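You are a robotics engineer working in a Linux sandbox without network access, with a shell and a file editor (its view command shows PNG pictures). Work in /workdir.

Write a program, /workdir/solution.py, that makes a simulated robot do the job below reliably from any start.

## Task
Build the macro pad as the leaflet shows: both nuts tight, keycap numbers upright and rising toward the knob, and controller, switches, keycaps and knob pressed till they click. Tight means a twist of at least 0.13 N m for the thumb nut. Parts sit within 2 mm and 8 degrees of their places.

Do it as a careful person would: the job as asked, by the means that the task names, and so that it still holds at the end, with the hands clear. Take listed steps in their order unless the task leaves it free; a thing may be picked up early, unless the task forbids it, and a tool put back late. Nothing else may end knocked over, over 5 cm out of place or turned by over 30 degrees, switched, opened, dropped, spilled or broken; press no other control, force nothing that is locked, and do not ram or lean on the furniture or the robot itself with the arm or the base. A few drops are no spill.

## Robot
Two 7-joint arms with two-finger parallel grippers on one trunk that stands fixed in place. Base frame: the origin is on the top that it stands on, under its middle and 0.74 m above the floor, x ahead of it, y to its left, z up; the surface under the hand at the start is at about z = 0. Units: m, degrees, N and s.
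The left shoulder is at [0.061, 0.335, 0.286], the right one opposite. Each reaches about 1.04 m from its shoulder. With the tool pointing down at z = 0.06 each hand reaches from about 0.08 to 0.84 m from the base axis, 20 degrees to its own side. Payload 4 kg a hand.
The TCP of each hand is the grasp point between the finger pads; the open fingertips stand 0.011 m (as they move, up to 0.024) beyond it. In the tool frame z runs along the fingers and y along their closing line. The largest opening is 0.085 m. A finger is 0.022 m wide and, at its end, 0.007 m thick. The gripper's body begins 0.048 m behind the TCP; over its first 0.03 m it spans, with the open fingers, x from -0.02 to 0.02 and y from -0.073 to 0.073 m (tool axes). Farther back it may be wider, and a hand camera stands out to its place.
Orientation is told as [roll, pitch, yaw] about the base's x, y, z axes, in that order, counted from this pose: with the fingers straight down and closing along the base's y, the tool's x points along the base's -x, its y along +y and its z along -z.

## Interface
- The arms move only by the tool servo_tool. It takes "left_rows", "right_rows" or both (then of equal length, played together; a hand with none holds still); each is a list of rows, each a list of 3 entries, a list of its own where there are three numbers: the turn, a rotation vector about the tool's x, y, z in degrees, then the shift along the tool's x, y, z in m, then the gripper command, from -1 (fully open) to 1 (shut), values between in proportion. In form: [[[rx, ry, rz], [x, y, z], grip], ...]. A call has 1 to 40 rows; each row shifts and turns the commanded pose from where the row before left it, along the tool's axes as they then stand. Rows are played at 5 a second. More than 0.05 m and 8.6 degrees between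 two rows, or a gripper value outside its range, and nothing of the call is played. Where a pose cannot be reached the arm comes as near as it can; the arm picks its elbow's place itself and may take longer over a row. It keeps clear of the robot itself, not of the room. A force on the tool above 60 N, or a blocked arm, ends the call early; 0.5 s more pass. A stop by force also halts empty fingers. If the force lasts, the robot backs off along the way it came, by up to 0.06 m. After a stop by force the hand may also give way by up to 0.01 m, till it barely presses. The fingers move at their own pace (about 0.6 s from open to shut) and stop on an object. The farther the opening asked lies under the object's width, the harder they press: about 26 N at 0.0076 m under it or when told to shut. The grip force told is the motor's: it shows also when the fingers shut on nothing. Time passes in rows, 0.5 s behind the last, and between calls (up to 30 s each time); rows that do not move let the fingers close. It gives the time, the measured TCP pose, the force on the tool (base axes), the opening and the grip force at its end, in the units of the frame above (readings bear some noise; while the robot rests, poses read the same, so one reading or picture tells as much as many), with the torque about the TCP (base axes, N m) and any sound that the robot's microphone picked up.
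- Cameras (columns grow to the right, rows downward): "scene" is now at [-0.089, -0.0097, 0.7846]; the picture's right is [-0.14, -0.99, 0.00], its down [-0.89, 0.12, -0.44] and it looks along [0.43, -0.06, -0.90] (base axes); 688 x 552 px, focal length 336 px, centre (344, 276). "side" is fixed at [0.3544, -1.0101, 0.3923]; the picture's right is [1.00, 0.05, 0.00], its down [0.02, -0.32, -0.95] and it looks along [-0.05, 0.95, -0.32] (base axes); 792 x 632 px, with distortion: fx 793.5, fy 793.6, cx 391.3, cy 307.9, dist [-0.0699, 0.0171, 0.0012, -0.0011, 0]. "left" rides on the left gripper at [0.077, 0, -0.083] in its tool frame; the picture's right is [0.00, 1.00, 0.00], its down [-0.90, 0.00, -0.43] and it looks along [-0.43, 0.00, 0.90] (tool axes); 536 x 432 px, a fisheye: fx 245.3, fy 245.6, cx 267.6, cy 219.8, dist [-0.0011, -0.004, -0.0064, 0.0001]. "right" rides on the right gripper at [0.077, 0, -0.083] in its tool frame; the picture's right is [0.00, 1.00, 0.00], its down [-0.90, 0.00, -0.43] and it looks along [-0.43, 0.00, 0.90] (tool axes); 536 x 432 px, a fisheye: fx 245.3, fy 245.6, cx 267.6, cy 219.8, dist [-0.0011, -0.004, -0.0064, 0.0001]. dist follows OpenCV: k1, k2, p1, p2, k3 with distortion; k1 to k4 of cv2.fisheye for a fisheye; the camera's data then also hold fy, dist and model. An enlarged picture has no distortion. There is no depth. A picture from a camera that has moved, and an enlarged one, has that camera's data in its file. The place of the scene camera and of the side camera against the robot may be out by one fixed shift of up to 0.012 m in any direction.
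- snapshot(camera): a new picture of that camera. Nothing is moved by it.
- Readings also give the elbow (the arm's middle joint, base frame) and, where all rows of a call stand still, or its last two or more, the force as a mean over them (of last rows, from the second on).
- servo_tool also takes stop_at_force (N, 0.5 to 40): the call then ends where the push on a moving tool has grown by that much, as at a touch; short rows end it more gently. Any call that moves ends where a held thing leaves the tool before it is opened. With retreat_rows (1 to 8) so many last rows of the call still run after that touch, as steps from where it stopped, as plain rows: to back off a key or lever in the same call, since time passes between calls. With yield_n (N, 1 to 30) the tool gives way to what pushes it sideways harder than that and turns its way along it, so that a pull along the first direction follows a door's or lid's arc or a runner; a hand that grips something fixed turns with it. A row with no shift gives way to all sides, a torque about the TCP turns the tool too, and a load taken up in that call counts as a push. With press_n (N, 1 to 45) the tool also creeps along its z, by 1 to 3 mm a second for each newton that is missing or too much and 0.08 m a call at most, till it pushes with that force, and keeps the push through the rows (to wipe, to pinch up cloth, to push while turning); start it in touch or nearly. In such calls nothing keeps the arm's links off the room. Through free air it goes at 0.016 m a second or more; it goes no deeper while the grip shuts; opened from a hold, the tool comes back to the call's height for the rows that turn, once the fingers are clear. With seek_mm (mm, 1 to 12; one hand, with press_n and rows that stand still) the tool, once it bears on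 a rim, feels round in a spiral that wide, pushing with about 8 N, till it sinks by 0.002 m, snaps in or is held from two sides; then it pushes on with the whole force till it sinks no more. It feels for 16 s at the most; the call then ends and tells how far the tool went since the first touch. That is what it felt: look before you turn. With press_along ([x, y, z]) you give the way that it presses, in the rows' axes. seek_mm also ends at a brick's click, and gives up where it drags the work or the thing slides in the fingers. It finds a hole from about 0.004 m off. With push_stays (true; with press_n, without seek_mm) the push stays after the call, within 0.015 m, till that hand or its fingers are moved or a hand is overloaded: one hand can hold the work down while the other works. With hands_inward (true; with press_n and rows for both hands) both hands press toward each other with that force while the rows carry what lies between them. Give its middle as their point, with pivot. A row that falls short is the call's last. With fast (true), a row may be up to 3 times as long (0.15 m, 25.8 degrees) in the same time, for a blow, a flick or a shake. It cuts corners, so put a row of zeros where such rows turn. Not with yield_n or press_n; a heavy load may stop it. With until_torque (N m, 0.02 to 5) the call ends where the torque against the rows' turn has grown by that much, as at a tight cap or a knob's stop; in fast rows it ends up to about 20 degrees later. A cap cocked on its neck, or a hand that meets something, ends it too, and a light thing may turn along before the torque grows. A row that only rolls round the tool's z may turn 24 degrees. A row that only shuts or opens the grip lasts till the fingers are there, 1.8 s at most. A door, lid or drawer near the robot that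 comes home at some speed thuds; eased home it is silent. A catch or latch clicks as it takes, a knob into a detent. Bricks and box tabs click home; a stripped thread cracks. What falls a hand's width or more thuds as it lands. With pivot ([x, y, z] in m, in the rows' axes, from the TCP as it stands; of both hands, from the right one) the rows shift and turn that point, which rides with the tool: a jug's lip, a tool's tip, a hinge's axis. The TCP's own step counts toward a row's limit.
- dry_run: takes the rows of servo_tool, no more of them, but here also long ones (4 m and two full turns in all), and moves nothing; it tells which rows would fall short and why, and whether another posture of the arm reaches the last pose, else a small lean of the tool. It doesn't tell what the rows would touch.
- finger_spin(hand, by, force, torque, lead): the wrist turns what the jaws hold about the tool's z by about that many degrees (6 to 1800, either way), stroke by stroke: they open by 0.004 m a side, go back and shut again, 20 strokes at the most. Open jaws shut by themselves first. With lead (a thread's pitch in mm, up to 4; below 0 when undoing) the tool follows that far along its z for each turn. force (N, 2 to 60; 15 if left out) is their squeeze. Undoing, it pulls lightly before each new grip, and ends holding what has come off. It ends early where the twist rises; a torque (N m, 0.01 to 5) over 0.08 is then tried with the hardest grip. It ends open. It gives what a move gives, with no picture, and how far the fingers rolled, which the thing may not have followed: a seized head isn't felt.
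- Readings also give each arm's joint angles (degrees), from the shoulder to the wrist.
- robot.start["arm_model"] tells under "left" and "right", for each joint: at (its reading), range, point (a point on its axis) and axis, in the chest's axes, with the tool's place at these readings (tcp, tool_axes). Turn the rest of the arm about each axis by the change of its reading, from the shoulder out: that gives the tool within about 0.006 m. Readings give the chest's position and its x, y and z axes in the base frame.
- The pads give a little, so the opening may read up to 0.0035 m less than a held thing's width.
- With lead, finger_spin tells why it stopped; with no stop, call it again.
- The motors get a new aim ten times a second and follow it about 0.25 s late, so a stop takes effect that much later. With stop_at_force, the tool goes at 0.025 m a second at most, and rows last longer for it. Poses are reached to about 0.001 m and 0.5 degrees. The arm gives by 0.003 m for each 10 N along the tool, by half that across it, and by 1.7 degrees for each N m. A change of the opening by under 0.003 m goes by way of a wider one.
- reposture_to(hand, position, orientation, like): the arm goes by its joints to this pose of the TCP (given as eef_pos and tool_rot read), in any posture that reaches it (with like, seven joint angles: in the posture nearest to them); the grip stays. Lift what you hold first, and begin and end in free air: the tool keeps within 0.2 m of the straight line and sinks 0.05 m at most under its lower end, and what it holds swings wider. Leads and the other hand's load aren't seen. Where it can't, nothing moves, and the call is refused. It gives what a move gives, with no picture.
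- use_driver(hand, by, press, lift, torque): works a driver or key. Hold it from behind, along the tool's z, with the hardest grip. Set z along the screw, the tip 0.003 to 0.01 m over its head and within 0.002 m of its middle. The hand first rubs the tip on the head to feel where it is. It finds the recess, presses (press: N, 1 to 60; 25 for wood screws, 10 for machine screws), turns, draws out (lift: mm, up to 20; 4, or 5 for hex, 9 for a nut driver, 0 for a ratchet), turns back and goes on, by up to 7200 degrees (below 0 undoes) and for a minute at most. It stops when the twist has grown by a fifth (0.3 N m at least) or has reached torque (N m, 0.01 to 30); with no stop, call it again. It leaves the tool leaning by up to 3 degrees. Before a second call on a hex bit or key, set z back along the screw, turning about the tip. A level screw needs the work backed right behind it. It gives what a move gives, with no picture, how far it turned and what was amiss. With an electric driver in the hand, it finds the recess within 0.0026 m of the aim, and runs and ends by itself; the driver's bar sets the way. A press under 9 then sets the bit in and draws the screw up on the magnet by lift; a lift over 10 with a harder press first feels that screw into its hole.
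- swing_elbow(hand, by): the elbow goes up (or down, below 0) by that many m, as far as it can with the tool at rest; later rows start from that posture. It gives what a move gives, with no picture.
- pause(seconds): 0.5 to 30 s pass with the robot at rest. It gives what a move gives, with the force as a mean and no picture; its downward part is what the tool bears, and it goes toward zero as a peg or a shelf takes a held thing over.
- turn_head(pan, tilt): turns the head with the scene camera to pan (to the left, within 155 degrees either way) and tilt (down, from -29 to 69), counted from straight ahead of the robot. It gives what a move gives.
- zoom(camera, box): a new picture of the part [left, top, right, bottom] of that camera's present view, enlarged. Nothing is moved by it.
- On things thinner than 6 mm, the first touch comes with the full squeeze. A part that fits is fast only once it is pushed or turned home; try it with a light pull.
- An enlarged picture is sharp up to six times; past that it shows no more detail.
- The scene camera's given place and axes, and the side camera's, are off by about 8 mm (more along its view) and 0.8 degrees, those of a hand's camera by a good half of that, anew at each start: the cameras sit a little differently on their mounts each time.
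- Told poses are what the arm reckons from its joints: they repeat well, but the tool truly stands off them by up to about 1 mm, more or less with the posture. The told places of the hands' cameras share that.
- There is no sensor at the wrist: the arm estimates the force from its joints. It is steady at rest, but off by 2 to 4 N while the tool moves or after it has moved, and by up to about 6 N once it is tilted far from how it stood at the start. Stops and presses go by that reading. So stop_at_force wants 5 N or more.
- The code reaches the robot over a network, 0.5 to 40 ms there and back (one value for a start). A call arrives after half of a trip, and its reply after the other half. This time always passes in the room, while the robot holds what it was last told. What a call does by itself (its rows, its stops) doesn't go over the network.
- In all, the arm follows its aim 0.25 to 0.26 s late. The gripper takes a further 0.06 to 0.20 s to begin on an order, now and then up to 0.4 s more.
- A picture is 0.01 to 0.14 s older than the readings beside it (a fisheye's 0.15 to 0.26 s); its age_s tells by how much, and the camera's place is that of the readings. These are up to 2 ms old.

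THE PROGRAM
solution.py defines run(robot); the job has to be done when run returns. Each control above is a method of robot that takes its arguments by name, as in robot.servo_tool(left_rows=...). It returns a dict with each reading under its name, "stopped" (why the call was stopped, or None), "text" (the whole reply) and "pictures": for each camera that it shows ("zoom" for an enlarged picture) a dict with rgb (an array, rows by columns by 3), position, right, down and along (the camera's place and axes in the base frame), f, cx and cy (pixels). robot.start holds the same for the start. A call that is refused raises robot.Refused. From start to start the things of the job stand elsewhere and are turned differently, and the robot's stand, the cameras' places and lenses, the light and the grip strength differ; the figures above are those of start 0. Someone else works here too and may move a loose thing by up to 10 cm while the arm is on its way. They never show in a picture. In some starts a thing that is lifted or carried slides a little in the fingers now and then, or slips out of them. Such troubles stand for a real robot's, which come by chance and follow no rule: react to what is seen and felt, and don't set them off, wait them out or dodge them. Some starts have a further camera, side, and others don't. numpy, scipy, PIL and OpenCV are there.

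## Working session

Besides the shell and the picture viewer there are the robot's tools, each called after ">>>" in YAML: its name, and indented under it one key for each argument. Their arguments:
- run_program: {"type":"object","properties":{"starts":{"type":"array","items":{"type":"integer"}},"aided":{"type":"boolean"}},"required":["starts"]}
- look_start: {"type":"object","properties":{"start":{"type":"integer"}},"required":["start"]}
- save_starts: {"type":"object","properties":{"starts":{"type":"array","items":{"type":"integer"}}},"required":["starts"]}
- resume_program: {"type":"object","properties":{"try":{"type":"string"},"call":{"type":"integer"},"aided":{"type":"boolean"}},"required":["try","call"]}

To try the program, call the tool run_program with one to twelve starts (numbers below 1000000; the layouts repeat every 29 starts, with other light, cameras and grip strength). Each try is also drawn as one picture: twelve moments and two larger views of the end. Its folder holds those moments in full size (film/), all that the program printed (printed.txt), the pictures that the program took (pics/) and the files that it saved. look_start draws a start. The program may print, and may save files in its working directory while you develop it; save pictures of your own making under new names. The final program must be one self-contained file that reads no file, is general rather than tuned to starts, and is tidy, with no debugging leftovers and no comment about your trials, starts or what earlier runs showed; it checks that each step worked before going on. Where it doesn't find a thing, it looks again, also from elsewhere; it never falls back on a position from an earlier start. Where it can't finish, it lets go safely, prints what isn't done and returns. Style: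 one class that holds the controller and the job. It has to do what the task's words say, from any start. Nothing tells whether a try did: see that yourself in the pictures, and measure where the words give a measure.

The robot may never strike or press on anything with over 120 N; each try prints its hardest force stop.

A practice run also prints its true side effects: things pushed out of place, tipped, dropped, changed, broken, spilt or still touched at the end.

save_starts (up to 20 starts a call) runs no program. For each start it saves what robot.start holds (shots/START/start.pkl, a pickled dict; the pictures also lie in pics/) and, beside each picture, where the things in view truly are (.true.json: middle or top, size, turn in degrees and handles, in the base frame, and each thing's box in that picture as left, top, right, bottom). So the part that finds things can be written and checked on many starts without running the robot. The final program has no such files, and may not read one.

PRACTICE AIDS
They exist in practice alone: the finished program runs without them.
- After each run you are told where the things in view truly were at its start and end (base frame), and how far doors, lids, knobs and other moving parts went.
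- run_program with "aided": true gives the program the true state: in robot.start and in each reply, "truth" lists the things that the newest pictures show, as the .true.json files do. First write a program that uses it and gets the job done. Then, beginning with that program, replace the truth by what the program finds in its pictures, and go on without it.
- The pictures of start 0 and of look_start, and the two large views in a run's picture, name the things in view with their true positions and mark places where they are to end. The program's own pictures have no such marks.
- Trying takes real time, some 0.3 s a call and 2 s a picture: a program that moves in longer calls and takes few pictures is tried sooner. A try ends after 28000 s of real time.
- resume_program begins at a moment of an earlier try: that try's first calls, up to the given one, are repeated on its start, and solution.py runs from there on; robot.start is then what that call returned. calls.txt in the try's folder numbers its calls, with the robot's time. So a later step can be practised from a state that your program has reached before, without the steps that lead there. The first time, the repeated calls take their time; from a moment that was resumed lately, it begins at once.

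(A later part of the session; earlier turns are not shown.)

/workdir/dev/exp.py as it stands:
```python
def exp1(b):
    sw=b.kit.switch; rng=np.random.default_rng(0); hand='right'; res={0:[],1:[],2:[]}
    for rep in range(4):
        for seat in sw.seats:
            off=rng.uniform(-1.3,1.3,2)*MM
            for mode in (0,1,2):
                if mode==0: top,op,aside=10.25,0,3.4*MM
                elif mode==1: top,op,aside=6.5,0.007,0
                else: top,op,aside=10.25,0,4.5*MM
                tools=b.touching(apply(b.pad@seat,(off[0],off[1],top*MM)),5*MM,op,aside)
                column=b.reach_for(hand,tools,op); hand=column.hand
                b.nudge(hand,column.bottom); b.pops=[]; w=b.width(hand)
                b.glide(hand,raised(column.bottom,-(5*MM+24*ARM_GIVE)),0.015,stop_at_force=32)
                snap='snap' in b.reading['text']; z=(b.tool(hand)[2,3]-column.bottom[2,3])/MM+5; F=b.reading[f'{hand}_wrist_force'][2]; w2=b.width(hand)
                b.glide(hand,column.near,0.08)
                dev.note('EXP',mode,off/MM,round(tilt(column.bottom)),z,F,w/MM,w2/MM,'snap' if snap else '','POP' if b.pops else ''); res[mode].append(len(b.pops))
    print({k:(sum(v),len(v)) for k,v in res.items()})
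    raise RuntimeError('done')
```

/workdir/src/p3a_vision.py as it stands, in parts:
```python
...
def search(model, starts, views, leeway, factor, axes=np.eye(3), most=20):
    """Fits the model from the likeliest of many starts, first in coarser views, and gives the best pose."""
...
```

```bash
cd /workdir && cat src/p6d_job.py
```

```text
    # ------------------------------------------------------------ the pad

    def note_fitted(self, part, seat):
        self.fitted.append((part, seat))
        self.update_assembly()

    def update_assembly(self):
        pieces = list(self.kit.base.model.pieces)
        for part, seat in self.fitted:
            pieces += placed(part.model.pieces, seat)
        self.assembly = edge_model(pieces, 0.8)

    def find_pad(self):
        """Finds the base with all that is on it."""
        whole = Record(**{**vars(self.kit.base), "model": self.assembly})
        if self.fitted:
            whole.colours = ("dark", "yellow", "green", "grey")
        found = self.find(whole, None if self.pad is None else self.pad[:3, 3])
        self.pad = fit(self.assembly, levelled(found.pose), [found.view], (3, 3, 0.7, 0.1, 0.1, 2))

    def correct_scene_camera(self):
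        """Shifts what the head's camera saw by as much as it is out at the base."""
        views, offsets = self.surveys[:1], itertools.product(np.arange(-0.024, 0.025, 0.008), repeat=2)
        poses = [fit(self.assembly, shift(x, y) @ self.pad, views, (10, 10, 0.01, 0.01, 0.01, 1), (4, 3, 2, 1.3))
                 for x, y in offsets]
        seen = max(poses, key=lambda pose: match(self.assembly, pose, views))
        self.scene_error = shift(*(self.pad - seen)[:2, 3])
        self.align_surveys()
        self.update_room()
        dev.note("scene error", self.scene_error[:2, 3] / MM)  #dev

    def measure_pad(self, views, cover):
        """Measures the pad anew in views from close by; tells whether it is still where it was."""
        for view in views:
            view.covers = [view.covers[0], cover]
        leeway = (1.5, 1.5, 0.5, 0.15, 0.15, 0.4)
        pose = fit(self.assembly, levelled(self.pad), views, leeway, (20, 12, 8, 5, 3, 2, 1.3))
        if match(self.assembly, pose, views) < 0.58:
            starts = [levelled(pose) @ shift(x * MM, y * MM) for x in range(-4, 5) for y in range(-2, 3)]
            pose = max(pose, search(self.assembly, starts, views, leeway, 2),
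                       key=lambda pose: match(self.assembly, pose, views))
        clear = match(self.assembly, pose, views)
        dev.show("pad", views[0], [(self.assembly, pose)], clear, difference(pose, self.pad)[:3] / MM, dev.pp(pose))  #dev
        if clear > 0.43:
            self.pad = pose
        return clear > 0.43

    # ------------------------------------------------------------ setting parts in

    def height_in_seat(self, part, pose, seat):
        """How high above its seat a part is, given its pose in the pad's frame; None if it is beside it or askew."""
        own, step = inverse(seat) @ pose, 360 if part.legend else part.likeness
        skew = 0 if part.round else abs((heading(own) + step / 2) % step - step / 2)
        dev.note("off", own[:3, 3] / MM, tilt(own), skew)  #dev
        straight = np.linalg.norm(own[:2, 3]) < 1.8 * MM and max(tilt(own), skew) < (3 if part.long else 8)
        return own[2, 3] if straight and own[2, 3] > -2.5 * MM else None

    def set_in(self, hand, seat):
        """Carries the held part to its seat and lowers it in as far as it goes lightly; tells whether it went in."""
        load = self.held[hand]
        part, arrived, misses = load.part, False, 0

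        def tool_at(height):
            if part.round:
                way.target = seat @ turn("z", heading(inverse(self.pad) @ way.column.bottom @ load.pose))
            return self.pad @ raised(way.target, height) @ inverse(load.pose)

        for _ in range(6):
            way = self.seating(hand, load, seat)
            if way is None:
                break
            dev.note("seating", way.cost, way.height, way.column.gap, np.round(way.column.joints), tilt(way.column.bottom))  #dev
            if not arrived or angle(way.column.top, self.aim[hand]) > 25:
                if arrived:
                    self.leave(hand)
                arrived = self.enter(way.column)
                if not (arrived and self.measure_held(hand)):
                    break
                if angle(tool_at(0), way.column.bottom) > 3:
                    continue
            planned = tool_at(0)
            views = self.look_at_seat(hand, seat, tool_at(part.entry + (0.014 if part.long else 0.009)))
            if not self.measure_held(hand, views):
                break
            if not self.measure_pad(views, (part.model, self.tool(hand) @ load.pose)):
                self.leave(hand)
                self.find_pad()
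                arrived = False
                continue
            if distance(planned, tool_at(0)) > 0.008 or angle(planned, tool_at(0)) > 4:
                continue
            if part.long:
                self.glide(hand, tool_at(part.entry + 0.014))
                self.glide(hand, tool_at(part.entry + 0.006), 0.05)
                if not self.measure_held(hand):
                    break
            else:
                self.glide(hand, tool_at(self.aim[hand][2, 3] - tool_at(0)[2, 3]))
                if self.glide(hand, tool_at(part.entry + 2.5 * MM), stop_at_force=10):
                    dev.note("obstructed", self.tool(hand)[2, 3] - tool_at(0)[2, 3])  #dev
                    break
            self.nudge(hand, tool_at(part.entry + 2.5 * MM))
            self.clicked = False
            self.glide(hand, tool_at(way.height + min(part.slack[0], 0)), 0.01, stop_at_force=7)
            dev.note("set in", self.reading["stopped"], (inverse(self.pad @ way.target) @ self.tool(hand) @ load.pose)[:3, 3] / MM, self.reading[f"{hand}_wrist_force"])  #dev
            self.measure_held(hand)
            height = self.height_in_seat(part, inverse(self.pad) @ self.tool(hand) @ load.pose, seat)
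            if self.clicked or height is not None and height < part.started:
                return True
            self.glide(hand, raised(self.aim[hand], max(part.entry - (height or 0), 0) + 0.005), 0.04)
            misses += 1
            if misses == 3 or not self.holds(hand):
                break
        self.leave(hand)
        return False

    def look_at_seat(self, hand, seat, above):
        """Pictures of the held part and its seat together; a long part is held aside to show the studs."""
        load = self.held[hand]
        if not load.part.long:
            self.glide(hand, raised(above, 0.018))
            self.glide(hand, above, stop_at_force=10)
            return [self.look(hand, apply(self.pad @ seat, (0, 0, load.part.entry + 0.005)), 4.5)]
        aside = max((above @ shift(y=side * 0.05) for side in (-1, 1)),
                    key=lambda tool: self.clearance(hand, self.joints(hand), tool, load.width, load))
        self.glide(hand, raised(aside, 0.025))
        self.glide(hand, aside, 0.08)
        between = (aside[:3, 3] - above[:3, 3]) / 2
        return [self.look(hand, apply(self.pad, (x * MM, y * MM, 0.035)) + between, 2.8) for x, y in STUDS]

    def install(self, part, seat):
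        """Fetches a part and fixes it in its seat, starting over whenever a step does not work out."""
        near, self.clicked = None, False
        self.refuted, self.failed_grasps, self.failed_presses = [], [], []
        for _ in range(14):
            found = self.find(part, near, self.pad @ seat)
            near, self.lost_at = apply(found.pose, part.middle), None
            on_seat = distance(levelled(found.pose), levelled(self.pad @ seat)) < 4 * MM and tilt(found.pose) < 8
            if on_seat and self.fasten(found.hand, part, seat):
                return
            plan = self.plan_pick(part, found, seat)
            if plan is None or plan.blocked or len(self.failed_grasps) > 2:
                near = self.drag(part, found)
                continue
            hand = plan.column.hand
            picked = self.pick_up(found, plan)
            self.failed_grasps = [] if picked else self.failed_grasps
            if picked or self.lost_at is not None:
                for view in self.surveys:
                    view.covers.append((part.model, found.pose))
            went_in = picked and plan.seat is not None and self.set_in(hand, seat)
            fell_in = self.lost_at is not None and np.linalg.norm((self.lost_at - (self.pad @ seat)[:3, 3])[:2]) < 0.035
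            if (went_in or fell_in) and self.fasten(hand, part, seat):
                return
            if self.holds(hand):
                near = self.put_down(hand)
                if plan.seat is not None and len(part.seats) > 1:  # another of its kind may lie in the way
                    near = (self.pad @ seat)[:3, 3]
            elif picked or self.lost_at is not None:
                near = (self.pad @ seat)[:3, 3] if self.lost_at is None else self.lost_at
        raise RuntimeError(f"the {part.name} would not go into its place")

    # ------------------------------------------------------------ fixing parts

    def see_in_seat(self, hand, part, seat):
        """The pose of a part that is in or on its seat, in the pad's frame; None if it is not there."""
        places = [(x * MM, y * MM, 0) for x, y in STUDS] if part.long else [part.middle]
        views = [self.look(hand, apply(self.pad @ seat, place), 4.5) for place in places]
        if not self.measure_pad(views, (part.model, self.pad @ seat @ shift(z=part.entry / 4))):
            return None
        for view in views:
            view.covers = view.covers[:1]
        headings = np.arange(0, part.likeness, 7.5) if part.round else [0]
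        starts = [self.pad @ raised(seat, height) @ turn("z", by)
                  for height in np.arange(0, part.entry, MM) for by in headings]
        pose = search(part.model, starts, views, (0.4, 0.4, 2, 1.5, 1.5, 6), 3)
        clear = match(part.model, pose, views)
        dev.show("seated", views[-1], [(part.model, pose)], clear, dev.pp(inverse(self.pad @ seat) @ pose))  #dev
        return inverse(self.pad) @ pose if clear > 0.8 * part.clear else None

    def free_roll(self, hand):
        """How far the hand can be rolled back and forth from where it is; the elbow swings along."""
        limits = []
        for way in (-5, 5):
            joints, by = self.joints(hand), 0
            while abs(by) < 300:
                step = np.r_[0, 0, 0, np.radians(way) * self.aim[hand][:3, 2]]
                before, joints = joints, follow(hand, joints, step)
                beyond = np.maximum(JOINT_LOW - joints, joints - JOINT_HIGH) > 0
                beyond[2] = abs(joints[2]) > 50
                gap = self.clearance(hand, joints, self.aim[hand] @ turn("z", by + way), 0.03)
                tighter = gap < self.clearance(hand, before, self.aim[hand] @ turn("z", by), 0.03)
                if (beyond & (np.abs(joints) > np.abs(before))).any() or gap < 0.003 and tighter:
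                    break
                by += way
            limits.append(by)
        return limits

    def reach_for(self, hand, tools, opening):
        """Goes to just above the handiest of some tool poses over the pad, each with a cost; gives its column."""
        options = []
        for other in (hand, other_hand(hand)):
            columns = [(self.column(other, tool, opening, 0.015), cost) for tool, cost in tools]
            options += [(self.effort(column) + cost + (other != hand), column) for column, cost in columns if column]
        for _, column in sorted(options, key=lambda option: option[0])[:3]:
            self.glide(hand, raised(self.aim[hand], max(column.near[2, 3] - self.aim[hand][2, 3], 0)), 0.08)
            self.opening[column.hand] = opening
            beside = column.hand == hand and np.abs(column.joints - self.joints(hand)).max() < 40
            if not beside:
                self.leave(hand, 0)
            if beside or self.enter(column):
                self.glide(column.hand, column.near, 0.08)
                return column
        raise RuntimeError("neither hand reaches the place")

    def screw_down(self, hand, seat):
        """Runs the nut down its stud, and on till the hardest grip slips round it; tells whether it is tight.

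        The nut looks the same every 22.5 degrees. Each stroke is half of that off a whole number of these,
        so the next picture shows whether the nut went along.
        """
        nut, width, stuck = self.kit.nut, 17.7 * MM, 0
        pose = inverse(self.pad) @ self.tool(hand) @ self.held[hand].pose if self.holds(hand) else seat
        for _ in range(100):
            back, forth = self.free_roll(hand)
            dev.note("roll", back, forth, self.joints(hand))  #dev
            regrip = not self.holds(hand) or back < -30 and forth < min(turns_left(pose, seat), 100)
            if regrip:
                self.held[hand] = None
                self.set_opening(hand, width + 8 * MM)
                self.roll(hand, back)
                pose, forth = self.see_in_seat(hand, nut, seat), self.free_roll(hand)[1]
                if pose is None:
                    return False
                place = apply(self.pad @ pose, (0, 0, 4.5 * MM + finger_reach(width)))
                self.nudge(hand, upright_tool(place, heading(self.aim[hand])))
                self.set_opening(hand, 0)
                self.held[hand] = Record(part=nut, pose=inverse(self.tool(hand)) @ self.pad @ pose, width=width)
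                self.glide(hand, raised(self.aim[hand], -MM))
            by, before = (min(turns_left(pose, seat), forth) - 11.25) // 22.5 * 22.5 + 11.25, pose
            if by < 30 or self.roll(hand, by, by / 360 * PITCH):
                return False
            pose = self.see_in_seat(hand, nut, seat)
            if pose is None or not self.holds(hand):
                return False
            turned = abs((heading(pose) - heading(before) + 11.25) % 22.5 - 11.25)
            stuck = stuck + (0.5 if regrip else 1) if turned < 4 and before[2, 3] - seat[2, 3] < 1.2 * MM else 0
            dev.note("stroke", by, (pose[2, 3] - seat[2, 3]) / MM, turned, self.width(hand) / MM, self.reading[f"{hand}_wrist_force"], heading(self.pad))  #dev
            if stuck >= 2:
                return True
        return False

    def press(self, hand, part, seat, hard):
        """Presses on a part with the shut fingers, till it clicks if it is one that does; tells with which hand."""
        aside = 3.4 * MM * (part is self.kit.switch)  # one finger only, lest the stem wedge between the two
        above = part.slack[1] + 2 * MM
        column = self.reach_for(hand, self.touching(apply(self.pad @ seat, part.top), above, aside), 0)
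        hand = column.hand
        self.nudge(hand, column.bottom)
        for force in ((24, 32) if hard else (24,)) if part.clicks else (8,):
            self.glide(hand, raised(column.bottom, -above - force * ARM_GIVE), 0.015, stop_at_force=force + 8)
            dev.note("press", force, (self.tool(hand)[2, 3] - column.bottom[2, 3] + above) / MM, self.reading[f"{hand}_wrist_force"], self.width(hand) / MM, tilt(column.bottom))  #dev
            if self.clicked:
                break
        if self.width(hand) > 1.5 * MM:
            self.set_opening(hand, 0.012)
        self.glide(hand, column.near, 0.08)
        self.failed_presses += [column.bottom] * (part.clicks and not self.clicked)
        return hand

    def fasten(self, hand, part, seat):
        """Fixes a part that has been set, or has fallen, into its seat; tells whether it then sits as it should."""
        nut, in_seat = part is self.kit.nut, self.holds(hand)
        for attempt in range(5):
            if nut and in_seat and attempt:
                place = apply(self.pad @ seat, (0, 0, 0.034))
                hand = self.reach_for(hand, [(upright_tool(place, by), 0) for by in range(0, 360, 30)], 0.026).hand
            fixed = in_seat and (not nut or self.screw_down(hand, seat))
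            self.let_go(hand)
            if in_seat and not nut and (part.clicks or attempt):
                hand = self.press(hand, part, seat, attempt > 0)
            else:
                self.glide(hand, raised(self.aim[hand], 0.025), 0.08)
            self.opening[hand] = 0.05
            self.leave(hand, 0)
            if not in_seat:
                hand = self.hover(apply(self.pad, seat[:3, 3]), 0.17, [hand, other_hand(hand)]) or hand
            pose = self.see_in_seat(hand, part, seat)
            height = None if pose is None else self.height_in_seat(part, pose, seat)
            in_seat = height is not None and height < part.entry - (not part.clicks) * 2 * MM
            flush = in_seat and height < 1.4 * MM
            if part.clicks and self.clicked and fixed:
                done = flush or not in_seat or attempt > 1
            else:
                done = flush and fixed and (attempt > 1 or not part.clicks)
            if done:
                self.note_fitted(part, seat @ turn("z", heading(pose) if nut else 0))
                return True
            if not in_seat:
                return False
        raise RuntimeError(f"the {part.name} is in its place but does not go home")

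    def press_loosened(self):
        """Where something was heard to pop, presses the parts that were fitted before once more."""
        tops = {tuple(np.round(seat[:2, 3], 3)): (part, seat) for part, seat in self.fitted[:-1] if part.clicks}
        for _ in range(3):
            pops, self.pops = self.pops, []
            for part, seat in tops.values():
                covered = distance(seat, self.fitted[-1][1]) < 0.008
                if not covered and any(np.linalg.norm((pop - (self.pad @ seat)[:3, 3])[:2]) < 0.03 for pop in pops):
                    self.leave(self.press(min(HANDS, key=self.is_parked), part, seat, False), 0)

    # ------------------------------------------------------------ the job

    def steps(self):
        kit = self.kit
        parts = [kit.board, kit.plate, kit.nut, kit.controller, kit.switch, *kit.caps, kit.knob]
        return [(part, seat) for part in parts for seat in part.seats]

    def build(self):
        if self.pad is None:
            for hand in HANDS:
                self.park(hand)
                self.calibrate(hand)
            self.survey()
            self.update_assembly()
            self.find_pad()
            self.correct_scene_camera()
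        for part, seat in self.steps()[len(self.fitted):]:
            dev.checkpoint(self, part)  #dev
            self.install(part, seat)
            self.press_loosened()
        dev.checkpoint(self, None)  #dev

    def withdraw(self):
        """Lays down whatever is still held and takes both hands away from the table."""
        for hand in HANDS:
            if self.holds(hand):
                self.leave(hand)
                self.put_down(hand)
            self.leave(hand, 0)
            self.park(hand)

    def run(self):
        for work in (self.build, self.withdraw):
            try:
                work()
            except (RuntimeError, self.robot.Refused) as trouble:
                print(f"Cannot go on: {trouble}.")
        left = [part.name for part, _ in self.steps()[len(self.fitted):]]
        print(f"Not fitted: {', '.join(left)}." if left else "The macro pad is built.")


def run(robot):
    dev.prepare(robot)  #dev
    builder = MacroPadBuilder(robot)
    dev.restore(builder)  #dev
    builder.run()
```

```bash
cd /workdir && sed -n '836,850p;1138,1210p' runs/042_start163/calls.txt | cut -c1-260; cat dev/hooks.py | head -150
```

```text
836 1044.5 s servo_tool
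837 1045.5 s pause
838 1045.5 s zoom
839 1047.6 s servo_tool
840 1049.1 s servo_tool
841 1050.6 s servo_tool
842 1051.5 s servo_tool
843 1052.2 s servo_tool
844 1052.9 s servo_tool
845 1054.4 s servo_tool
846 1055.3 s servo_tool
847 1056.5 s servo_tool
848 1057.5 s pause
849 1057.5 s zoom
850 1069.8 s reposture_to
1138 1491.0 s pause
1139 1491.0 s zoom
1140 1492.2 s servo_tool
1141 1493.0 s servo_tool
1142 1493.7 s servo_tool
1143 1494.8 s servo_tool
1144 1495.8 s pause
1145 1495.8 s zoom
1146 1497.7 s servo_tool
1147 1499.2 s servo_tool
1148 1499.9 s servo_tool
1149 1500.8 s servo_tool
1150 1502.1 s servo_tool
1151 1503.0 s servo_tool
1152 1504.2 s servo_tool
1153 1505.2 s pause
1154 1505.2 s zoom
1155 1506.8 s servo_tool
1156 1507.9 s servo_tool
1157 1511.0 s reposture_to
1158 1513.9 s reposture_to
1159 1514.6 s servo_tool
1160 1515.5 s servo_tool
1161 1516.2 s servo_tool
1162 1516.9 s servo_tool
1163 1517.6 s servo_tool
1164 1518.9 s servo_tool
1165 1519.6 s servo_tool
1166 1520.5 s servo_tool
1167 1521.7 s servo_tool
1168 1522.7 s pause
1169 1522.7 s zoom
1170 1524.5 s servo_tool
1171 1526.0 s servo_tool
1172 1526.9 s servo_tool
1173 1527.6 s servo_tool
1174 1528.3 s servo_tool
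1175 1529.0 s servo_tool
1176 1530.3 s servo_tool
1177 1531.0 s servo_tool
1178 1531.9 s servo_tool
1179 1532.6 s servo_tool
1180 1533.6 s pause
1181 1533.6 s zoom
1182 1535.1 s servo_tool
1183 1536.4 s servo_tool
1184 1540.4 s reposture_to
1185 1541.1 s servo_tool
1186 1542.0 s servo_tool
1187 1542.7 s servo_tool
1188 1544.2 s servo_tool
1189 1545.1 s servo_tool
1190 1545.8 s servo_tool
1191 1547.0 s servo_tool
1192 1547.7 s servo_tool
1193 1549.7 s reposture_to
1194 1552.1 s reposture_to
1195 1552.8 s servo_tool
1196 1553.7 s servo_tool
1197 1555.2 s servo_tool
1198 1556.1 s servo_tool
1199 1556.8 s servo_tool
1200 1557.9 s servo_tool
1201 1558.8 s servo_tool
1202 1559.7 s servo_tool
1203 1560.4 s servo_tool
1204 1561.1 s servo_tool
1205 1561.8 s servo_tool
1206 1563.3 s servo_tool
1207 1564.2 s servo_tool
1208 1564.9 s servo_tool
1209 1566.9 s reposture_to
1210 1568.2 s servo_tool
# development hooks (exec'd into the dev solution's namespace)
import pickle,os,sys,time,json
class Dev:
    n=0; calls=0; log=None; t=0; cfg={}
    def fmt(s,a):
        if isinstance(a,(float,np.floating)): return f"{a:.3f}"
        if isinstance(a,np.ndarray): return '['+' '.join(f"{x:.2f}" if abs(x)<1e4 and x!=int(x) else f"{x:.0f}" for x in a.ravel())+']'
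        if isinstance(a,(tuple,list)): return '('+' '.join(s.fmt(x) for x in a)+')'
        return str(a).split(' hand): the force on the tool changed')[0]
    def note(s,*a):
        if s.log is None: s.log=open('log.txt','w',buffering=1); s.t0=time.time()
        print(f"c{s.calls} t{s.t:.0f} r{time.time()-s.t0:.0f}",*map(s.fmt,a),file=s.log)
    def pp(s,T): return f"[{T[0,3]*1000:.1f} {T[1,3]*1000:.1f} {T[2,3]*1000:.1f}] yaw {heading(T):.1f} tilt {tilt(T):.1f}"
    def called(s,b,control,args,reply):
        s.calls+=1; s.t=reply.get('t',s.t)
        txt=reply.get('text','')
        if control not in('zoom','snapshot'):
            extra=[l for l in txt.split('\n') if l.strip() and not l.startswith(('t:','left_','right_','chest','head pan','stopped','left joints allow','right joints allow'))]
            extra=[l for l in extra if not l.startswith('stops so far')]
            if extra: s.note('TEXT',control,extra)
        if reply.get('stopped') and 'stop_at_force' not in args: s.note('STOP',control,reply['stopped'][:110],[(b.tool(h)[:3,3],b.joints(h)) for h in HANDS])
    def show(s,name,view,items,*a):
        s.n+=1; name=f"{s.calls:03d}_{name.replace(' ','')}"; s.note(name,*a); os.makedirs('dbg',exist_ok=True)
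        im=np.clip(view.rgb[:,:,::-1]*1.35,0,255).astype(np.uint8).copy()
        for model,pose in items:
            idx,px,n=visible_edges(model,pose,view,900)
            if not len(idx): continue
            o,c=nearest_edges(view,px,n,1.5); w=c*np.exp(-0.5*(o/1.5)**2)
            for p,k in zip(px,w): cv2.circle(im,(int(round(p[0]*8)),int(round(p[1]*8))),6,(255,255,0) if k>0.4 else (255,0,255),-1,cv2.LINE_AA,3)
        cv2.imwrite(f'dbg/{name}.jpg',im)
        pickle.dump(dict(png=cv2.imencode('.jpg',view.rgb,[1,97])[1],pose=view.pose,f=view.f,centre=view.centre,poses=[p for _,p in items],covers=[p for _,p in view.covers],width=s.b.reading['left_width'],width_r=s.b.reading['right_width']),open(f'dbg/{name}.pkl','wb'))
    def peek(s,b,hand,name,point):
        if s.cfg.get('peek'): s.show(name,b.look(hand,point,5),[])
    def drop(s,b,control,args,reply):
        key=len(b.fitted); hand=next((h for h in HANDS if b.held[h]),None); D=s.__dict__.setdefault('drops',{})
        if not hand or key not in s.cfg.get('drop',[]) or control not in('servo_tool','reposture_to') or reply['stopped']: return reply
        if key not in D:
            s.rng=np.random.default_rng(key+int(1e4*abs(b.pad[0,3]))+s.cfg.get('seed',0)); D[key]=int(s.rng.integers(*s.cfg.get('when',[1,7])))
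        D[key]-=1
        if D[key]: return reply
        b.reading=reply; T=b.tool(hand); high=T[2,3]>0.085
        a=s.rng.uniform(0,6.3); d=(T[:3,:3].T@np.array([np.cos(a),np.sin(a),0])*0.018*high); g=1-2*min(b.width(hand)+0.008,0.085)/0.085
        rows=[[[0,0,0],(k*d).tolist(),x] for k,x in((1,g),(1,g),(0,g),(-1,g),(-1,g),(0,1),(0,1),(0,1))]
        reply=b.robot.servo_tool(**{f'{hand}_rows':rows}); reply['stopped']='DROP the held thing left the tool'
        return reply
    def state(s,b):
        d={k:v for k,v in vars(b).items() if k not in('install','build','robot','reading','kit','assembly','room','fitted')}
        d['fitted']=[(p.name,seat) for p,seat in b.fitted]
        d['surveys']=[Record(rgb=v.rgb,pose=v.pose,f=v.f,centre=v.centre) for v in b.surveys[:7]]; d['covers']=b.surveys[0].covers
        return d
    def checkpoint(s,b,part):
        s.note('=====',len(b.fitted),part and part.name)
        if s.cfg.get('save',True): pickle.dump(s.state(b),open(f'state_{s.calls}.pkl','wb'))
        if len(b.fitted)>=s.cfg.get('until',99): raise RuntimeError('until')
    def prepare(s,robot):
        if robot.start['t']>0: robot.start['pictures']=dict(left=None,right=None)
    def restore(s,b):
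        s.b=b; s.cfg=json.load(open('/workdir/dev/cfg.json'))
        if s.cfg.get('skip'):
            inner=b.install
            def install(part,seat):
                try: inner(part,seat)
                except RuntimeError as e:
                    s.note('FAILED',part.name,str(e)); print('FAILED',part.name,e)
                    if part.long: raise
                    b.withdraw(); b.note_fitted(part,seat)
            b.install=install
        if b.robot.start['t']>0:
            d=pickle.load(open(s.cfg['state'],'rb')); s.calls=int(s.cfg['state'].split('_')[-1][:-4])
            parts={p.name:p for p,_ in b.steps()}
            d['fitted']=[(parts[n],seat) for n,seat in d['fitted']]
            d['surveys']=[add_tints(make_view(dict(rgb=v.rgb,f=v.f,cx=v.centre[0]+.5,cy=v.centre[1]+.5),v.pose)) for v in d['surveys']]
            for v in d['surveys']: v.covers=list(d.get('covers',[]))
            d.setdefault('failed_views',[]); d.setdefault('trail',{h:[] for h in HANDS}); d.setdefault('bumps',{h:[] for h in HANDS}); vars(b).update(d); b.update_room(); b.update_assembly(); [discount(v,b.assembly,b.pad) for v in b.surveys[1:]]
            if 'call' in s.cfg:
                b.aim={h:b.tool(h) for h in HANDS}; b.opening={h:b.width(h) for h in HANDS}; s.calls=s.cfg.get('call',s.calls)
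            if 'exp' in s.cfg: b.build=lambda: globals()['exp%d'%s.cfg['exp']](b)
dev=Dev()
if os.path.exists('/workdir/dev/exp.py'): exec(open('/workdir/dev/exp.py').read())
```

```bash
cd /workdir && grep -n "^def exp" dev/exp.py | tail -8; grep -n "truth" dev/exp.py | head; cat build.py; grep -n "def look\b" -A25 src/p6b_look.py | head -60; grep -n "def let_go" -A30 src/*.py | cut -d- -f3- | head -50
```

```text
1:def exp1(b):
import sys,glob,json,re
src=''.join(open(f).read() for f in sorted(glob.glob('/workdir/src/p*.py')))
if sys.argv[1:2]==['final']:
    src=''.join(l for l in src.splitlines(True) if not l.rstrip().endswith('#dev'))
else:
    cfg=dict(a.split('=') for a in sys.argv[1:]); cfg={k:(v if k=='state' else json.loads(v)) for k,v in cfg.items()}
    json.dump(cfg,open('/workdir/dev/cfg.json','w'))
    hooks=open('/workdir/dev/hooks.py').read()
    src=src.replace("def run(robot):",hooks+"\n\ndef run(robot):")
open('/workdir/solution.py','w').write(src); compile(src,'solution.py','exec'); print(len(src.splitlines()),'lines')
4:    def look(self, hand, point, zoom):
5-        """An enlarged picture from the hand's camera, centred on a point."""
6-        if not self.at_rest:
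7-            self.call("pause", seconds=0.5)
8-            self.at_rest = True
9-        tool, lens = self.tool(hand), self.lenses[hand]
10-        x, y, z = apply(inverse(tool @ CAMERA @ self.mount[hand]), point)
11-        size = np.array(lens["rgb"].shape[1::-1])
12-        half = size / 2 / zoom
13-        middle = (lens["cx"], lens["cy"]) + lens["f"] * np.arctan2(np.hypot(x, y), z) * unit(np.array([x, y]))
14-        middle = np.clip(middle, half, size - half)
15-        box = np.round(np.r_[middle - half, middle + half]).astype(int).tolist()
16-        picture = self.call("zoom", camera=hand, box=box)["pictures"]["zoom"]
17-        view = make_view(picture, camera_pose(picture) @ self.mount[hand])
18-        view.covers = [(fingers_shape(self.width(hand)), tool)]
19-        return view
20-
21-    def calibrate(self, hand):
22-        """Finds where the hand's camera truly sits, from how it sees the finger pads."""
23-        self.set_opening(hand, 0.028)
24-        for _ in range(3):
25-            self.mount[hand] = np.eye(4)
26-            view = self.look(hand, apply(self.tool(hand), [0, 0, 0.004]), 3.2)
27-            view.covers, view.pose = [], inverse(self.tool(hand)) @ view.pose
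28-            pads = pads_shape(self.width(hand))
29-            offsets = itertools.product(np.arange(-9, 9.1, 1), np.arange(-9, 9.1, 1), (-8, 0, 8))
src/p6c_carry.py:181:    def let_go(self, hand):
        if self.holds(hand):
            self.held[hand] = None
            self.set_opening(hand, self.width(hand) + 6 * MM)

    def free_room(self):
        """A function that tells how far places on the table are from anything there; below zero within a thing."""
        plan = ground_plan(self.surveys[0], 0, 4 * MM)
        smooth = sample(self.surveys[0].sharpness, plan.pixels) < 0.08
        bare = np.uint8((unlike(plan.tint, "wood") < 0.5) & smooth & plan.shown)
        bare[gaps(PAD_BULK, apply(inverse(self.pad), plan.places.reshape(-1, 3))).reshape(bare.shape) < 0.01] = 0
        room = (cv2.distanceTransform(bare, cv2.DIST_L2, 3) - cv2.distanceTransform(1 - bare, cv2.DIST_L2, 3)) * 4 * MM
        return lambda places: sample(room, (places - plan.places[0, 0])[None, :, 1::-1] / (4 * MM))[0]

    def resting_places(self, hand):
        """Columns by which the held part may be laid on a free stretch of the table, as upright as can be.

        The board, when held by an end, is rather laid across the base, where its edges can be gripped.
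        """
        load, room = self.held[hand], self.free_room()
        part = load.part

        def room_under(tool):
            return room(apply(tool @ load.pose, part.model.points[::7]))

        def ranked(tools, sequel=lambda pose: 0):
            columns = [self.column(hand, tool, load.width + 0.01, 0.025 + 0.01 * part.long, load) for tool in tools]
            return sorted(filter(None, columns), key=lambda column: self.effort(column)
                          + sequel(column.bottom @ load.pose) + 8 * np.mean(room_under(column.bottom) < 0.006))

        def cost_to_seat(pose):
```

```bash
cd /workdir && cp dev/exp.py dev/exp_old1.py && cat >> dev/exp.py <<'EOF'

def exp2(b):
    for cam in ('left','right','scene'):
        r=b.robot.snapshot(camera=cam)
        print(cam, json.dumps(r.get('truth'))[:3000])
    b.withdraw=lambda:None
EOF
python3 build.py state=/workdir/runs/042_start163/state_1506.pkl exp=2
```

```text
2119 lines
```

>>> resume_program:
  try: "042_start163"
  call: 1506
  aided: true

```text
start 163: the program ran to its end; ended at 1950 s after 8 calls; force stops 0; side effects: none; picture: runs/043_start163/film.png
truly, at the start (base frame, m): macro pad base middle [0.146, 0.086, 0.017], turned 70.0 degrees; circuit board middle [0.384, 0.177, 0.023], turned -95.0 degrees; switch plate middle [0.327, -0.067, 0.014], turned -69.0 degrees; thumb nut middle [0.419, -0.23, 0.006], turned 89.0 degrees; thumb nut middle [0.629, -0.235, 0.006], turned -179.0 degrees; blue controller middle [0.344, 0.447, 0.006], turned 101.0 degrees; key switch middle [0.35, 0.328, 0.008], turned 53.0 degrees; key switch middle [0.134, 0.262, 0.008], turned -57.0 degrees; key switch middle [0.455, 0.172, 0.008], turned -110.0 degrees; key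 switch middle [0.481, 0.299, 0.008], turned -74.0 degrees; key switch middle [0.406, 0.409, 0.008], turned 64.0 degrees; key switch middle [0.214, 0.388, 0.008], turned 103.0 degrees; red keycap middle [0.434, -0.112, 0.006], turned -55.0 degrees; orange keycap middle [0.224, -0.102, 0.006], turned -59.0 degrees; yellow keycap middle [0.217, -0.318, 0.006], turned -59.0 degrees; green keycap middle [0.208, -0.225, 0.006], turned -172.0 degrees
truly, at the end (base frame, m): macro pad base middle [0.143, 0.086, 0.017], turned 69.0 degrees; circuit board middle [0.143, 0.086, 0.029], turned 69.0 degrees; switch plate middle [0.143, 0.086, 0.022], turned 69.0 degrees; thumb nut middle [0.112, 0.017, 0.03], turned 23.0 degrees; thumb nut middle [0.166, 0.159, 0.03], turned 54.0 degrees; blue controller middle [0.103, -0.019, 0.026], turned 70.0 degrees; key switch middle [0.364, 0.409, 0.007], turned -33.0 degrees; key switch middle [0.135, 0.058, 0.026], turned 69.0 degrees; key switch middle [0.132, 0.039, 0.026], turned 69.0 degrees; key switch middle [0.141, 0.097, 0.026], turned -110.0 degrees; key switch middle [0.03, 0.191, 0.007], turned 6.0 degrees; key switch middle [0.137, 0.078, 0.026], turned 70.0 degrees; red keycap middle [0.132, 0.039, 0.037], turned 69.0 degrees; orange keycap middle [0.135, 0.058, 0.037], turned 69.0 degrees; yellow keycap middle [0.137, 0.078, 0.037], turned 69.0 degrees; green keycap middle [0.141, 0.097, 0.037], turned 67.0 degrees
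 "foot_top_z": [0.031, 0.043]}, {"name": "green keycap", "centre": [0.141, 0.097, 0.037], "size": [0.018, 0.018, 0.012], "yaw": 67.0, "tilt": 0, "foot_top_z": [0.031, 0.043]}]
scene [{"name": "macro pad base", "centre": [0.143, 0.086, 0.017], "size": [0.262, 0.06, 0.034], "yaw": 69.0, "tilt": 0, "foot_top_z": [0.0, 0.034]}, {"name": "circuit board", "centre": [0.143, 0.086, 0.029], "size": [0.252, 0.044, 0.022], "yaw": 69.0, "tilt": 0, "foot_top_z": [0.018, 0.04]}, {"name": "switch plate", "centre": [0.143, 0.086, 0.022], "size": [0.174, 0.044, 0.005], "yaw": 69.0, "tilt": 0, "foot_top_z": [0.02, 0.024]}, {"name": "thumb nut", "centre": [0.112, 0.017, 0.03], "size": [0.018, 0.018, 0.012], "yaw": 23.0, "tilt": 0, "foot_top_z": [0.024, 0.036]}, {"name": "thumb nut", "centre": [0.166, 0.159, 0.03], "size": [0.018, 0.018, 0.012], "yaw": 54.0, "tilt": 0, "foot_top_z": [0.024, 0.036]}, {"name": "blue controller", "centre": [0.103, -0.019, 0.026], "size": [0.018, 0.034, 0.011], "yaw": 70.0, "tilt": 0, "foot_top_z": [0.021, 0.032]}, {"name": "key switch", "centre": [0.364, 0.409, 0.007], "size": [0.016, 0.016, 0.018], "yaw": -33.0, "tilt": 110, "foot_top_z": [-0.003, 0.018]}, {"name": "key switch", "centre": [0.135, 0.058, 0.026], "size": [0.016, 0.016, 0.018], "yaw": 69.0, "tilt": 0, "foot_top_z": [0.017, 0.035]}, {"name": "key switch", "centre": [0.132, 0.039, 0.026], "size": [0.016, 0.016, 0.018], "yaw": 69.0, "tilt": 0, "foot_top_z": [0.017, 0.035]}, {"name": "key switch", "centre": [0.141, 0.097, 0.026], "size": [0.016, 0.016, 0.018], "yaw": -110.0, "tilt": 0, "foot_top_z": [0.017, 0.035]}, {"name": "key switch", "centre": [0.03, 0.191, 0.007], "size": [0.016, 0.016, 0.018], "yaw": 6.0, "tilt": 110, "foot_top_z": [-0.003, 0.018]}, {"name": "key switch", "centre": [0.137, 0.078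, 0.026], "size": [0.016, 0.016, 0.018], "yaw": 70.0, "tilt": 0, "foot_top_z": [0.017, 0.035]}, {"name": "red keycap", "centre": [0.132, 0.039, 0.037], "size": [0.018, 0.018, 0.012], "yaw": 69.0, "tilt": 0, "foot_top_z": [0.031, 0.043]}, {"name": "orange keycap", "centre": [0.135, 0.058, 0.037], "size": [0.018, 0.018, 0.012], "yaw": 69.0, "tilt": 0, "foot_top_z": [0.031, 0.043]}, {"name": "yellow keycap", "centre": [0.137, 0.078, 0.037], "size": [0.018, 0.018, 0.012], "yaw": 69.0, "tilt": 0, "foot_top_z": [0.031, 0.043]}, {"name": "green keycap", "centre": [0.141, 0.097, 0.037], "size": [0.018, 0.018, 0.012], "yaw": 67.0, "tilt": 0, "foot_top_z": [0.031, 0.043]}]
The macro pad is built.
```

```bash
cd /workdir && cat > dev/pops.py <<'EOF'
import glob,re,sys
for run in sorted(sum((glob.glob(f'runs/{p}_*') for p in sys.argv[1:]),[])):
    try: L=open(run+'/log.txt').read().splitlines()
    except: continue
    step=None; seq={}
    for l in L:
        m=re.search(r'===== (\d+)',l)
        if m: step=int(m.group(1)); continue
        w=l.split(' ',3)
        if len(w)<4: continue
        s=seq.setdefault(step,[])
        if 'heard' in l:
            h=re.search(r'heard: ([^)]*)',l).group(1)
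            s.append(h.upper().replace(' ','')+'@'+w[0][1:])
        elif w[3].startswith('press '): s.append('p'+w[3].split()[1]+'('+w[3].split()[2][:4]+')')
        elif w[3].startswith('set in'): s.append('in')
        elif w[3].startswith('off '): s.append('z'+w[3].split()[3].rstrip(']'))
    for k,s in seq.items():
        if any('POP' in x for x in s): print(run[5:],k,' '.join(s))
EOF
python3 dev/pops.py 036 037 038 039 040 041 042 | cut -c1-330
```

```text
037_start100 12 SNAP@986 in z5.20 POP,POP@987 z2.39 SNAP@998 p24(-1.0) z1.20 p24(-1.2) p24(-2.9) POP@1015 SNAP@1021 p24(-2.8) POP@1022 p24(-1.5) SNAP@1035 p24(-2.8) p24(-1.7)
037_start105 6 z6.74 p24(0.35) p32(0.15) z6.30 p24(0.20) p32(0.10) z6.68 p24(-1.3) SNAP@980 p32(-4.0) POP@981 z2.21 SNAP@988 p24(-0.4) z0.88 p24(-0.8)
037_start126 9 POP@819 in z5.87 in z5.17 in z5.79 in z3.65 SNAP@887 p24(-0.4) z0.87 SNAP@895 p24(-0.3)
037_start62 9 in z4.08 SNAP@870 p24(-1.4) z1.55 p24(-0.5) POP@879 z1.31 SNAP@887 p24(-0.6) z1.50 p24(-0.6)
037_start62 10 in z5.43 in z4.76 SNAP@950 p24(-0.3) POP@951 z0.63 SNAP@958 p24(-0.7) POP@959 z0.60 SNAP@966 p24(-0.3) z0.98 p24(-0.5) POP@975 p24(-0.5) SNAP@987 p24(-0.3) POP@988 p24(-0.3) SNAP@999 p24(-0.6) POP@1000
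037_start62 11 in z1.51 SNAP@1032 p24(0.06) z0.96 p24(-0.8) POP@1044 SNAP@1052 p24(-0.9) p24(-0.9) POP@1061 p24(-0.7) SNAP@1072 p24(-0.8) POP@1073 p24(-1.0) POP@1079 SNAP@1087 p24(-1.0) p24(-0.4) SNAP@1099 p24(-0.7) POP@1100 SNAP@1106 p24(-0.8) POP@1107 p24(-0.9)
037_start92 15 SNAP@1138 in z5.57 POP@1139 z4.64 p24(-0.7) p24(-1.3)
038_start116 10 POP@1385 in z2.16 SNAP@1406 p24(-1.5) z0.41 p24(-6.8) p24(-1.6)
038_start117 6 z-3.22 in z2.54 SNAP@623 p24(-1.0) POP@624 z1.37 SNAP@631 p24(-1.0) z1.36 p24(-1.1)
038_start117 9 POP@1463 in z3.67 SNAP@1471 p24(-0.6) z0.90 SNAP@1479 p24(-0.2)
038_start117 15 SNAP@1770 in z4.90 POP@1771 z2.90 p24(-0.1) p32(-0.2) z1.09 p24(-0.9) p32(-1.0) z1.18 p24(-0.5) p24(-0.8)
038_start119 15 SNAP@1745 in z6.17 POP@1746 z1.18 p24(3.39) p32(2.39) z0.60 p24(-0.4) p32(-0.4) z0.56 p24(-0.3) p24(-6.8)
038_start133 7 in z17.63 SNAP@794 in z14.87 in z18.07 POP@848 in z17.56 in z16.87 in z17.45 SNAP@969 in z17.37 p24(-1.0) z0.69 p24(-1.1)
038_start62 8 in z4.17 SNAP@892 p24(-0.8) POP@893 z0.77 SNAP@902 p24(-0.6) z0.97 p24(-0.5)
038_start62 10 in z3.19 SNAP@1094 p24(-1.1) POP@1095 z0.98 SNAP@1102 p24(-1.4) z0.78 p24(-1.2)
038_start64 4 SNAP@514 in z8.18 POP@530 SNAP@531 POP@532 in z1.93 SNAP@562 p24(0.34) z0.04
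038_start64 9 in z4.81 SNAP@921 p24(-0.4) POP@922 z0.72 SNAP@932 p24(-0.7) z0.68 p24(-0.9)
038_start64 12 SNAP@1069 in z4.96 POP@1070 z2.08 p24(-0.0) p32(-0.2) z0.45 p24(-0.6) p32(-0.7) z0.59 p24(-0.5) p24(-0.9)
038_start74 8 in z6.20 in z4.07 POP@873 SNAP@878 p24(-1.7) z1.01 SNAP@889 p24(-1.4)
038_start74 9 POP@918 in z3.50 SNAP@928 p24(-1.0) z1.75 p24(-1.3) z1.57 p24(-0.6) z1.68 SNAP@954 p24(-1.0)
039_start10 6 in z2.79 SNAP@631 p24(-1.1) POP@632 z0.90 SNAP@639 p24(-0.4) z1.18 p24(-0.6)
039_start17 9 in z4.05 SNAP@782 p24(-3.5) POP@783 z1.71 SNAP@790 p24(-3.6) POP@791 z2.13 SNAP@801 p24(-3.2) POP@802 z1.73 SNAP@809 p24(-2.4) z0.97 p24(-2.5)
039_start17 10 in z3.99 SNAP@887 p24(-1.1) POP@888 z0.85 SNAP@895 p24(-1.3) z0.52 p24(-1.3) POP@904 p24(-1.4) SNAP@915 p24(-1.1)
039_start58 10 in z4.20 POP@794 SNAP@798 p24(-0.9) z0.72 SNAP@806 p24(-1.2)
039_start69 10 in z4.78 SNAP@724 p24(-2.8) POP@725 z1.80 SNAP@734 p24(-1.4) z1.20 p24(-1.6)
039_start9 6 in z4.91 SNAP@617 p24(-0.6) POP@618 z1.03 SNAP@628 p24(-0.4) z0.55 p24(-0.6)
039_start9 7 in z4.04 SNAP@681 p24(-1.1) POP@682 z0.72 SNAP@692 p24(-0.5) POP@693 z0.48 SNAP@701 p24(-0.6) z0.37 p24(-0.6)
039_start9 9 in z3.01 SNAP@799 p24(-0.2) POP@800 z1.42 SNAP@807 p24(-0.4) z1.46 p24(-0.4) z0.94 p24(-0.4)
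039_start9 10 in z2.85 SNAP@1130 p24(-0.7) POP@1131 z0.90 SNAP@1138 p24(-0.6) z0.88 p24(-0.7)
040_start58 None POP@842 SNAP@849 POP@868 SNAP@878 POP@879 SNAP@886 SNAP@891 POP@892 POP@969 POP@1014 SNAP@1019 POP@1020 POP@1055 POP@1121 SNAP@1132 POP@1143
041_start145 9 in z4.32 SNAP@772 p24(-2.0) POP@773 z0.97 SNAP@782 p24(-1.4) z0.40 p24(-1.6)
041_start146 10 POP@751 in z2.73 SNAP@813 p24(-1.0) z0.79
041_start147 5 in z2.15 SNAP@493 p24(-3.6) POP@494 z1.75 SNAP@506 p24(-2.3) z1.50 p24(-2.0) z1.48
041_start147 8 in z9.26 in z9.37 POP@663 in z9.26 in z4.88 SNAP@715 p24(-0.3) z0.61 SNAP@726 p24(-0.5)
041_start147 9 in z4.96 POP@759 SNAP@763 p24(0.35) z0.02 SNAP@774 p24(-0.6) POP@775 p24(-1.3) SNAP@789 p24(-0.9)
041_start147 10 in z2.32 SNAP@834 p24(-4.4) POP@835 z2.22 SNAP@844 p24(-1.7) z1.56 p24(-1.5) z1.51 p24(-1.5)
041_start152 6 in z4.79 SNAP@552 p24(-1.0) POP@553 z0.89 SNAP@565 p24(-1.1) POP@566 z0.72 SNAP@575 p24(-1.1) z0.84 p24(-1.3)
041_start152 7 in z4.00 SNAP@649 p24(-0.9) POP@650 z0.53 SNAP@659 p24(-0.7) POP@660 z0.77 SNAP@669 p24(-0.5) POP@670 z0.96 p24(-0.3)
041_start159 6 in z5.16 POP@553 SNAP@556 p24(0.02) z1.16 SNAP@566 p24(-0.1)
041_start159 8 in z4.50 POP@660 SNAP@666 p24(-0.4) z0.94 SNAP@674 p24(-0.3)
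042_start148 7 in z4.06 SNAP@731 p24(-1.0) POP@732 z0.90 SNAP@742 p24(-0.6) z0.78 p24(-1.4)
042_start153 8 in z3.48 SNAP@844 p24(-1.1) POP@845 z0.79 SNAP@854 p24(-0.9) z0.73 p24(-1.0)
042_start153 9 in z3.97 SNAP@950 p24(-0.9) POP@951 z0.80 SNAP@960 p24(-1.1) z1.03 p24(-0.8)
042_start155 15 in z1.78 POP@1012 SNAP@1019 p24(-1.0) z0.62 p24(-0.7) p24(-0.6)
042_start160 8 in z8.91 POP@808 in z8.64 in z8.63 in z2.05 SNAP@871 p24(-1.4) z1.00 SNAP@881 p24(-1.4) POP@882 p24(-1.1) SNAP@901 p24(-1.1)
042_start160 12 SNAP@1191 in POP@1192 z1.87 p24(-0.5) z0.96 p24(-0.3) p32(-0.4) z0.77 p24(0.14) p32(0.04) z0.72 p24(-0.2) p24(-1.4)
042_start162 5 in z2.77 SNAP@862 p24(-0.3) POP@863 z0.94 SNAP@870 p24(-0.5) z1.05
042_start163 8 in z4.25 SNAP@1000 p24(-1.1) POP@1001 z0.97 SNAP@1010 p24(-0.2) z0.70 p24(-0.2)
042_start163 11 SNAP@1143 in z0.51 POP@1146 p24(-0.0) z1.63 p24(0.16) p32(0.16) z0.96 p24(0.08) p32(-0.0) z1.36 p24(-0.6) POP@1189 SNAP@1197 p24(-0.5) p24(-0.3)
042_start179 5 in z5.17 SNAP@494 p24(-0.2) POP@495 z1.08 SNAP@504 p24(-0.4) z1.25
042_start179 9 in z8.10 POP@679 in z8.51 in z4.43 SNAP@703 p24(-0.5) z1.00 SNAP@712 p24(-0.5)
042_start190 6 in z4.28 SNAP@797 p24(-2.3) POP@798 z2.23 SNAP@810 p24(-1.0) z0.55 p24(-0.8)
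042_start190 8 in z4.62 POP@957 SNAP@964 p24(-0.7) z1.17 SNAP@972 p24(-0.8) POP@973 p24(-0.9) SNAP@990 p24(-0.9)
042_start190 9 POP@1030 in z4.20 SNAP@1037 p24(-1.1) z0.89 SNAP@1045 p24(-0.7)
042_start190 10 in z2.35 SNAP@1169 p24(-1.1) POP@1170 z1.20 SNAP@1179 p24(-0.9) z1.03 p24(-1.2)
```

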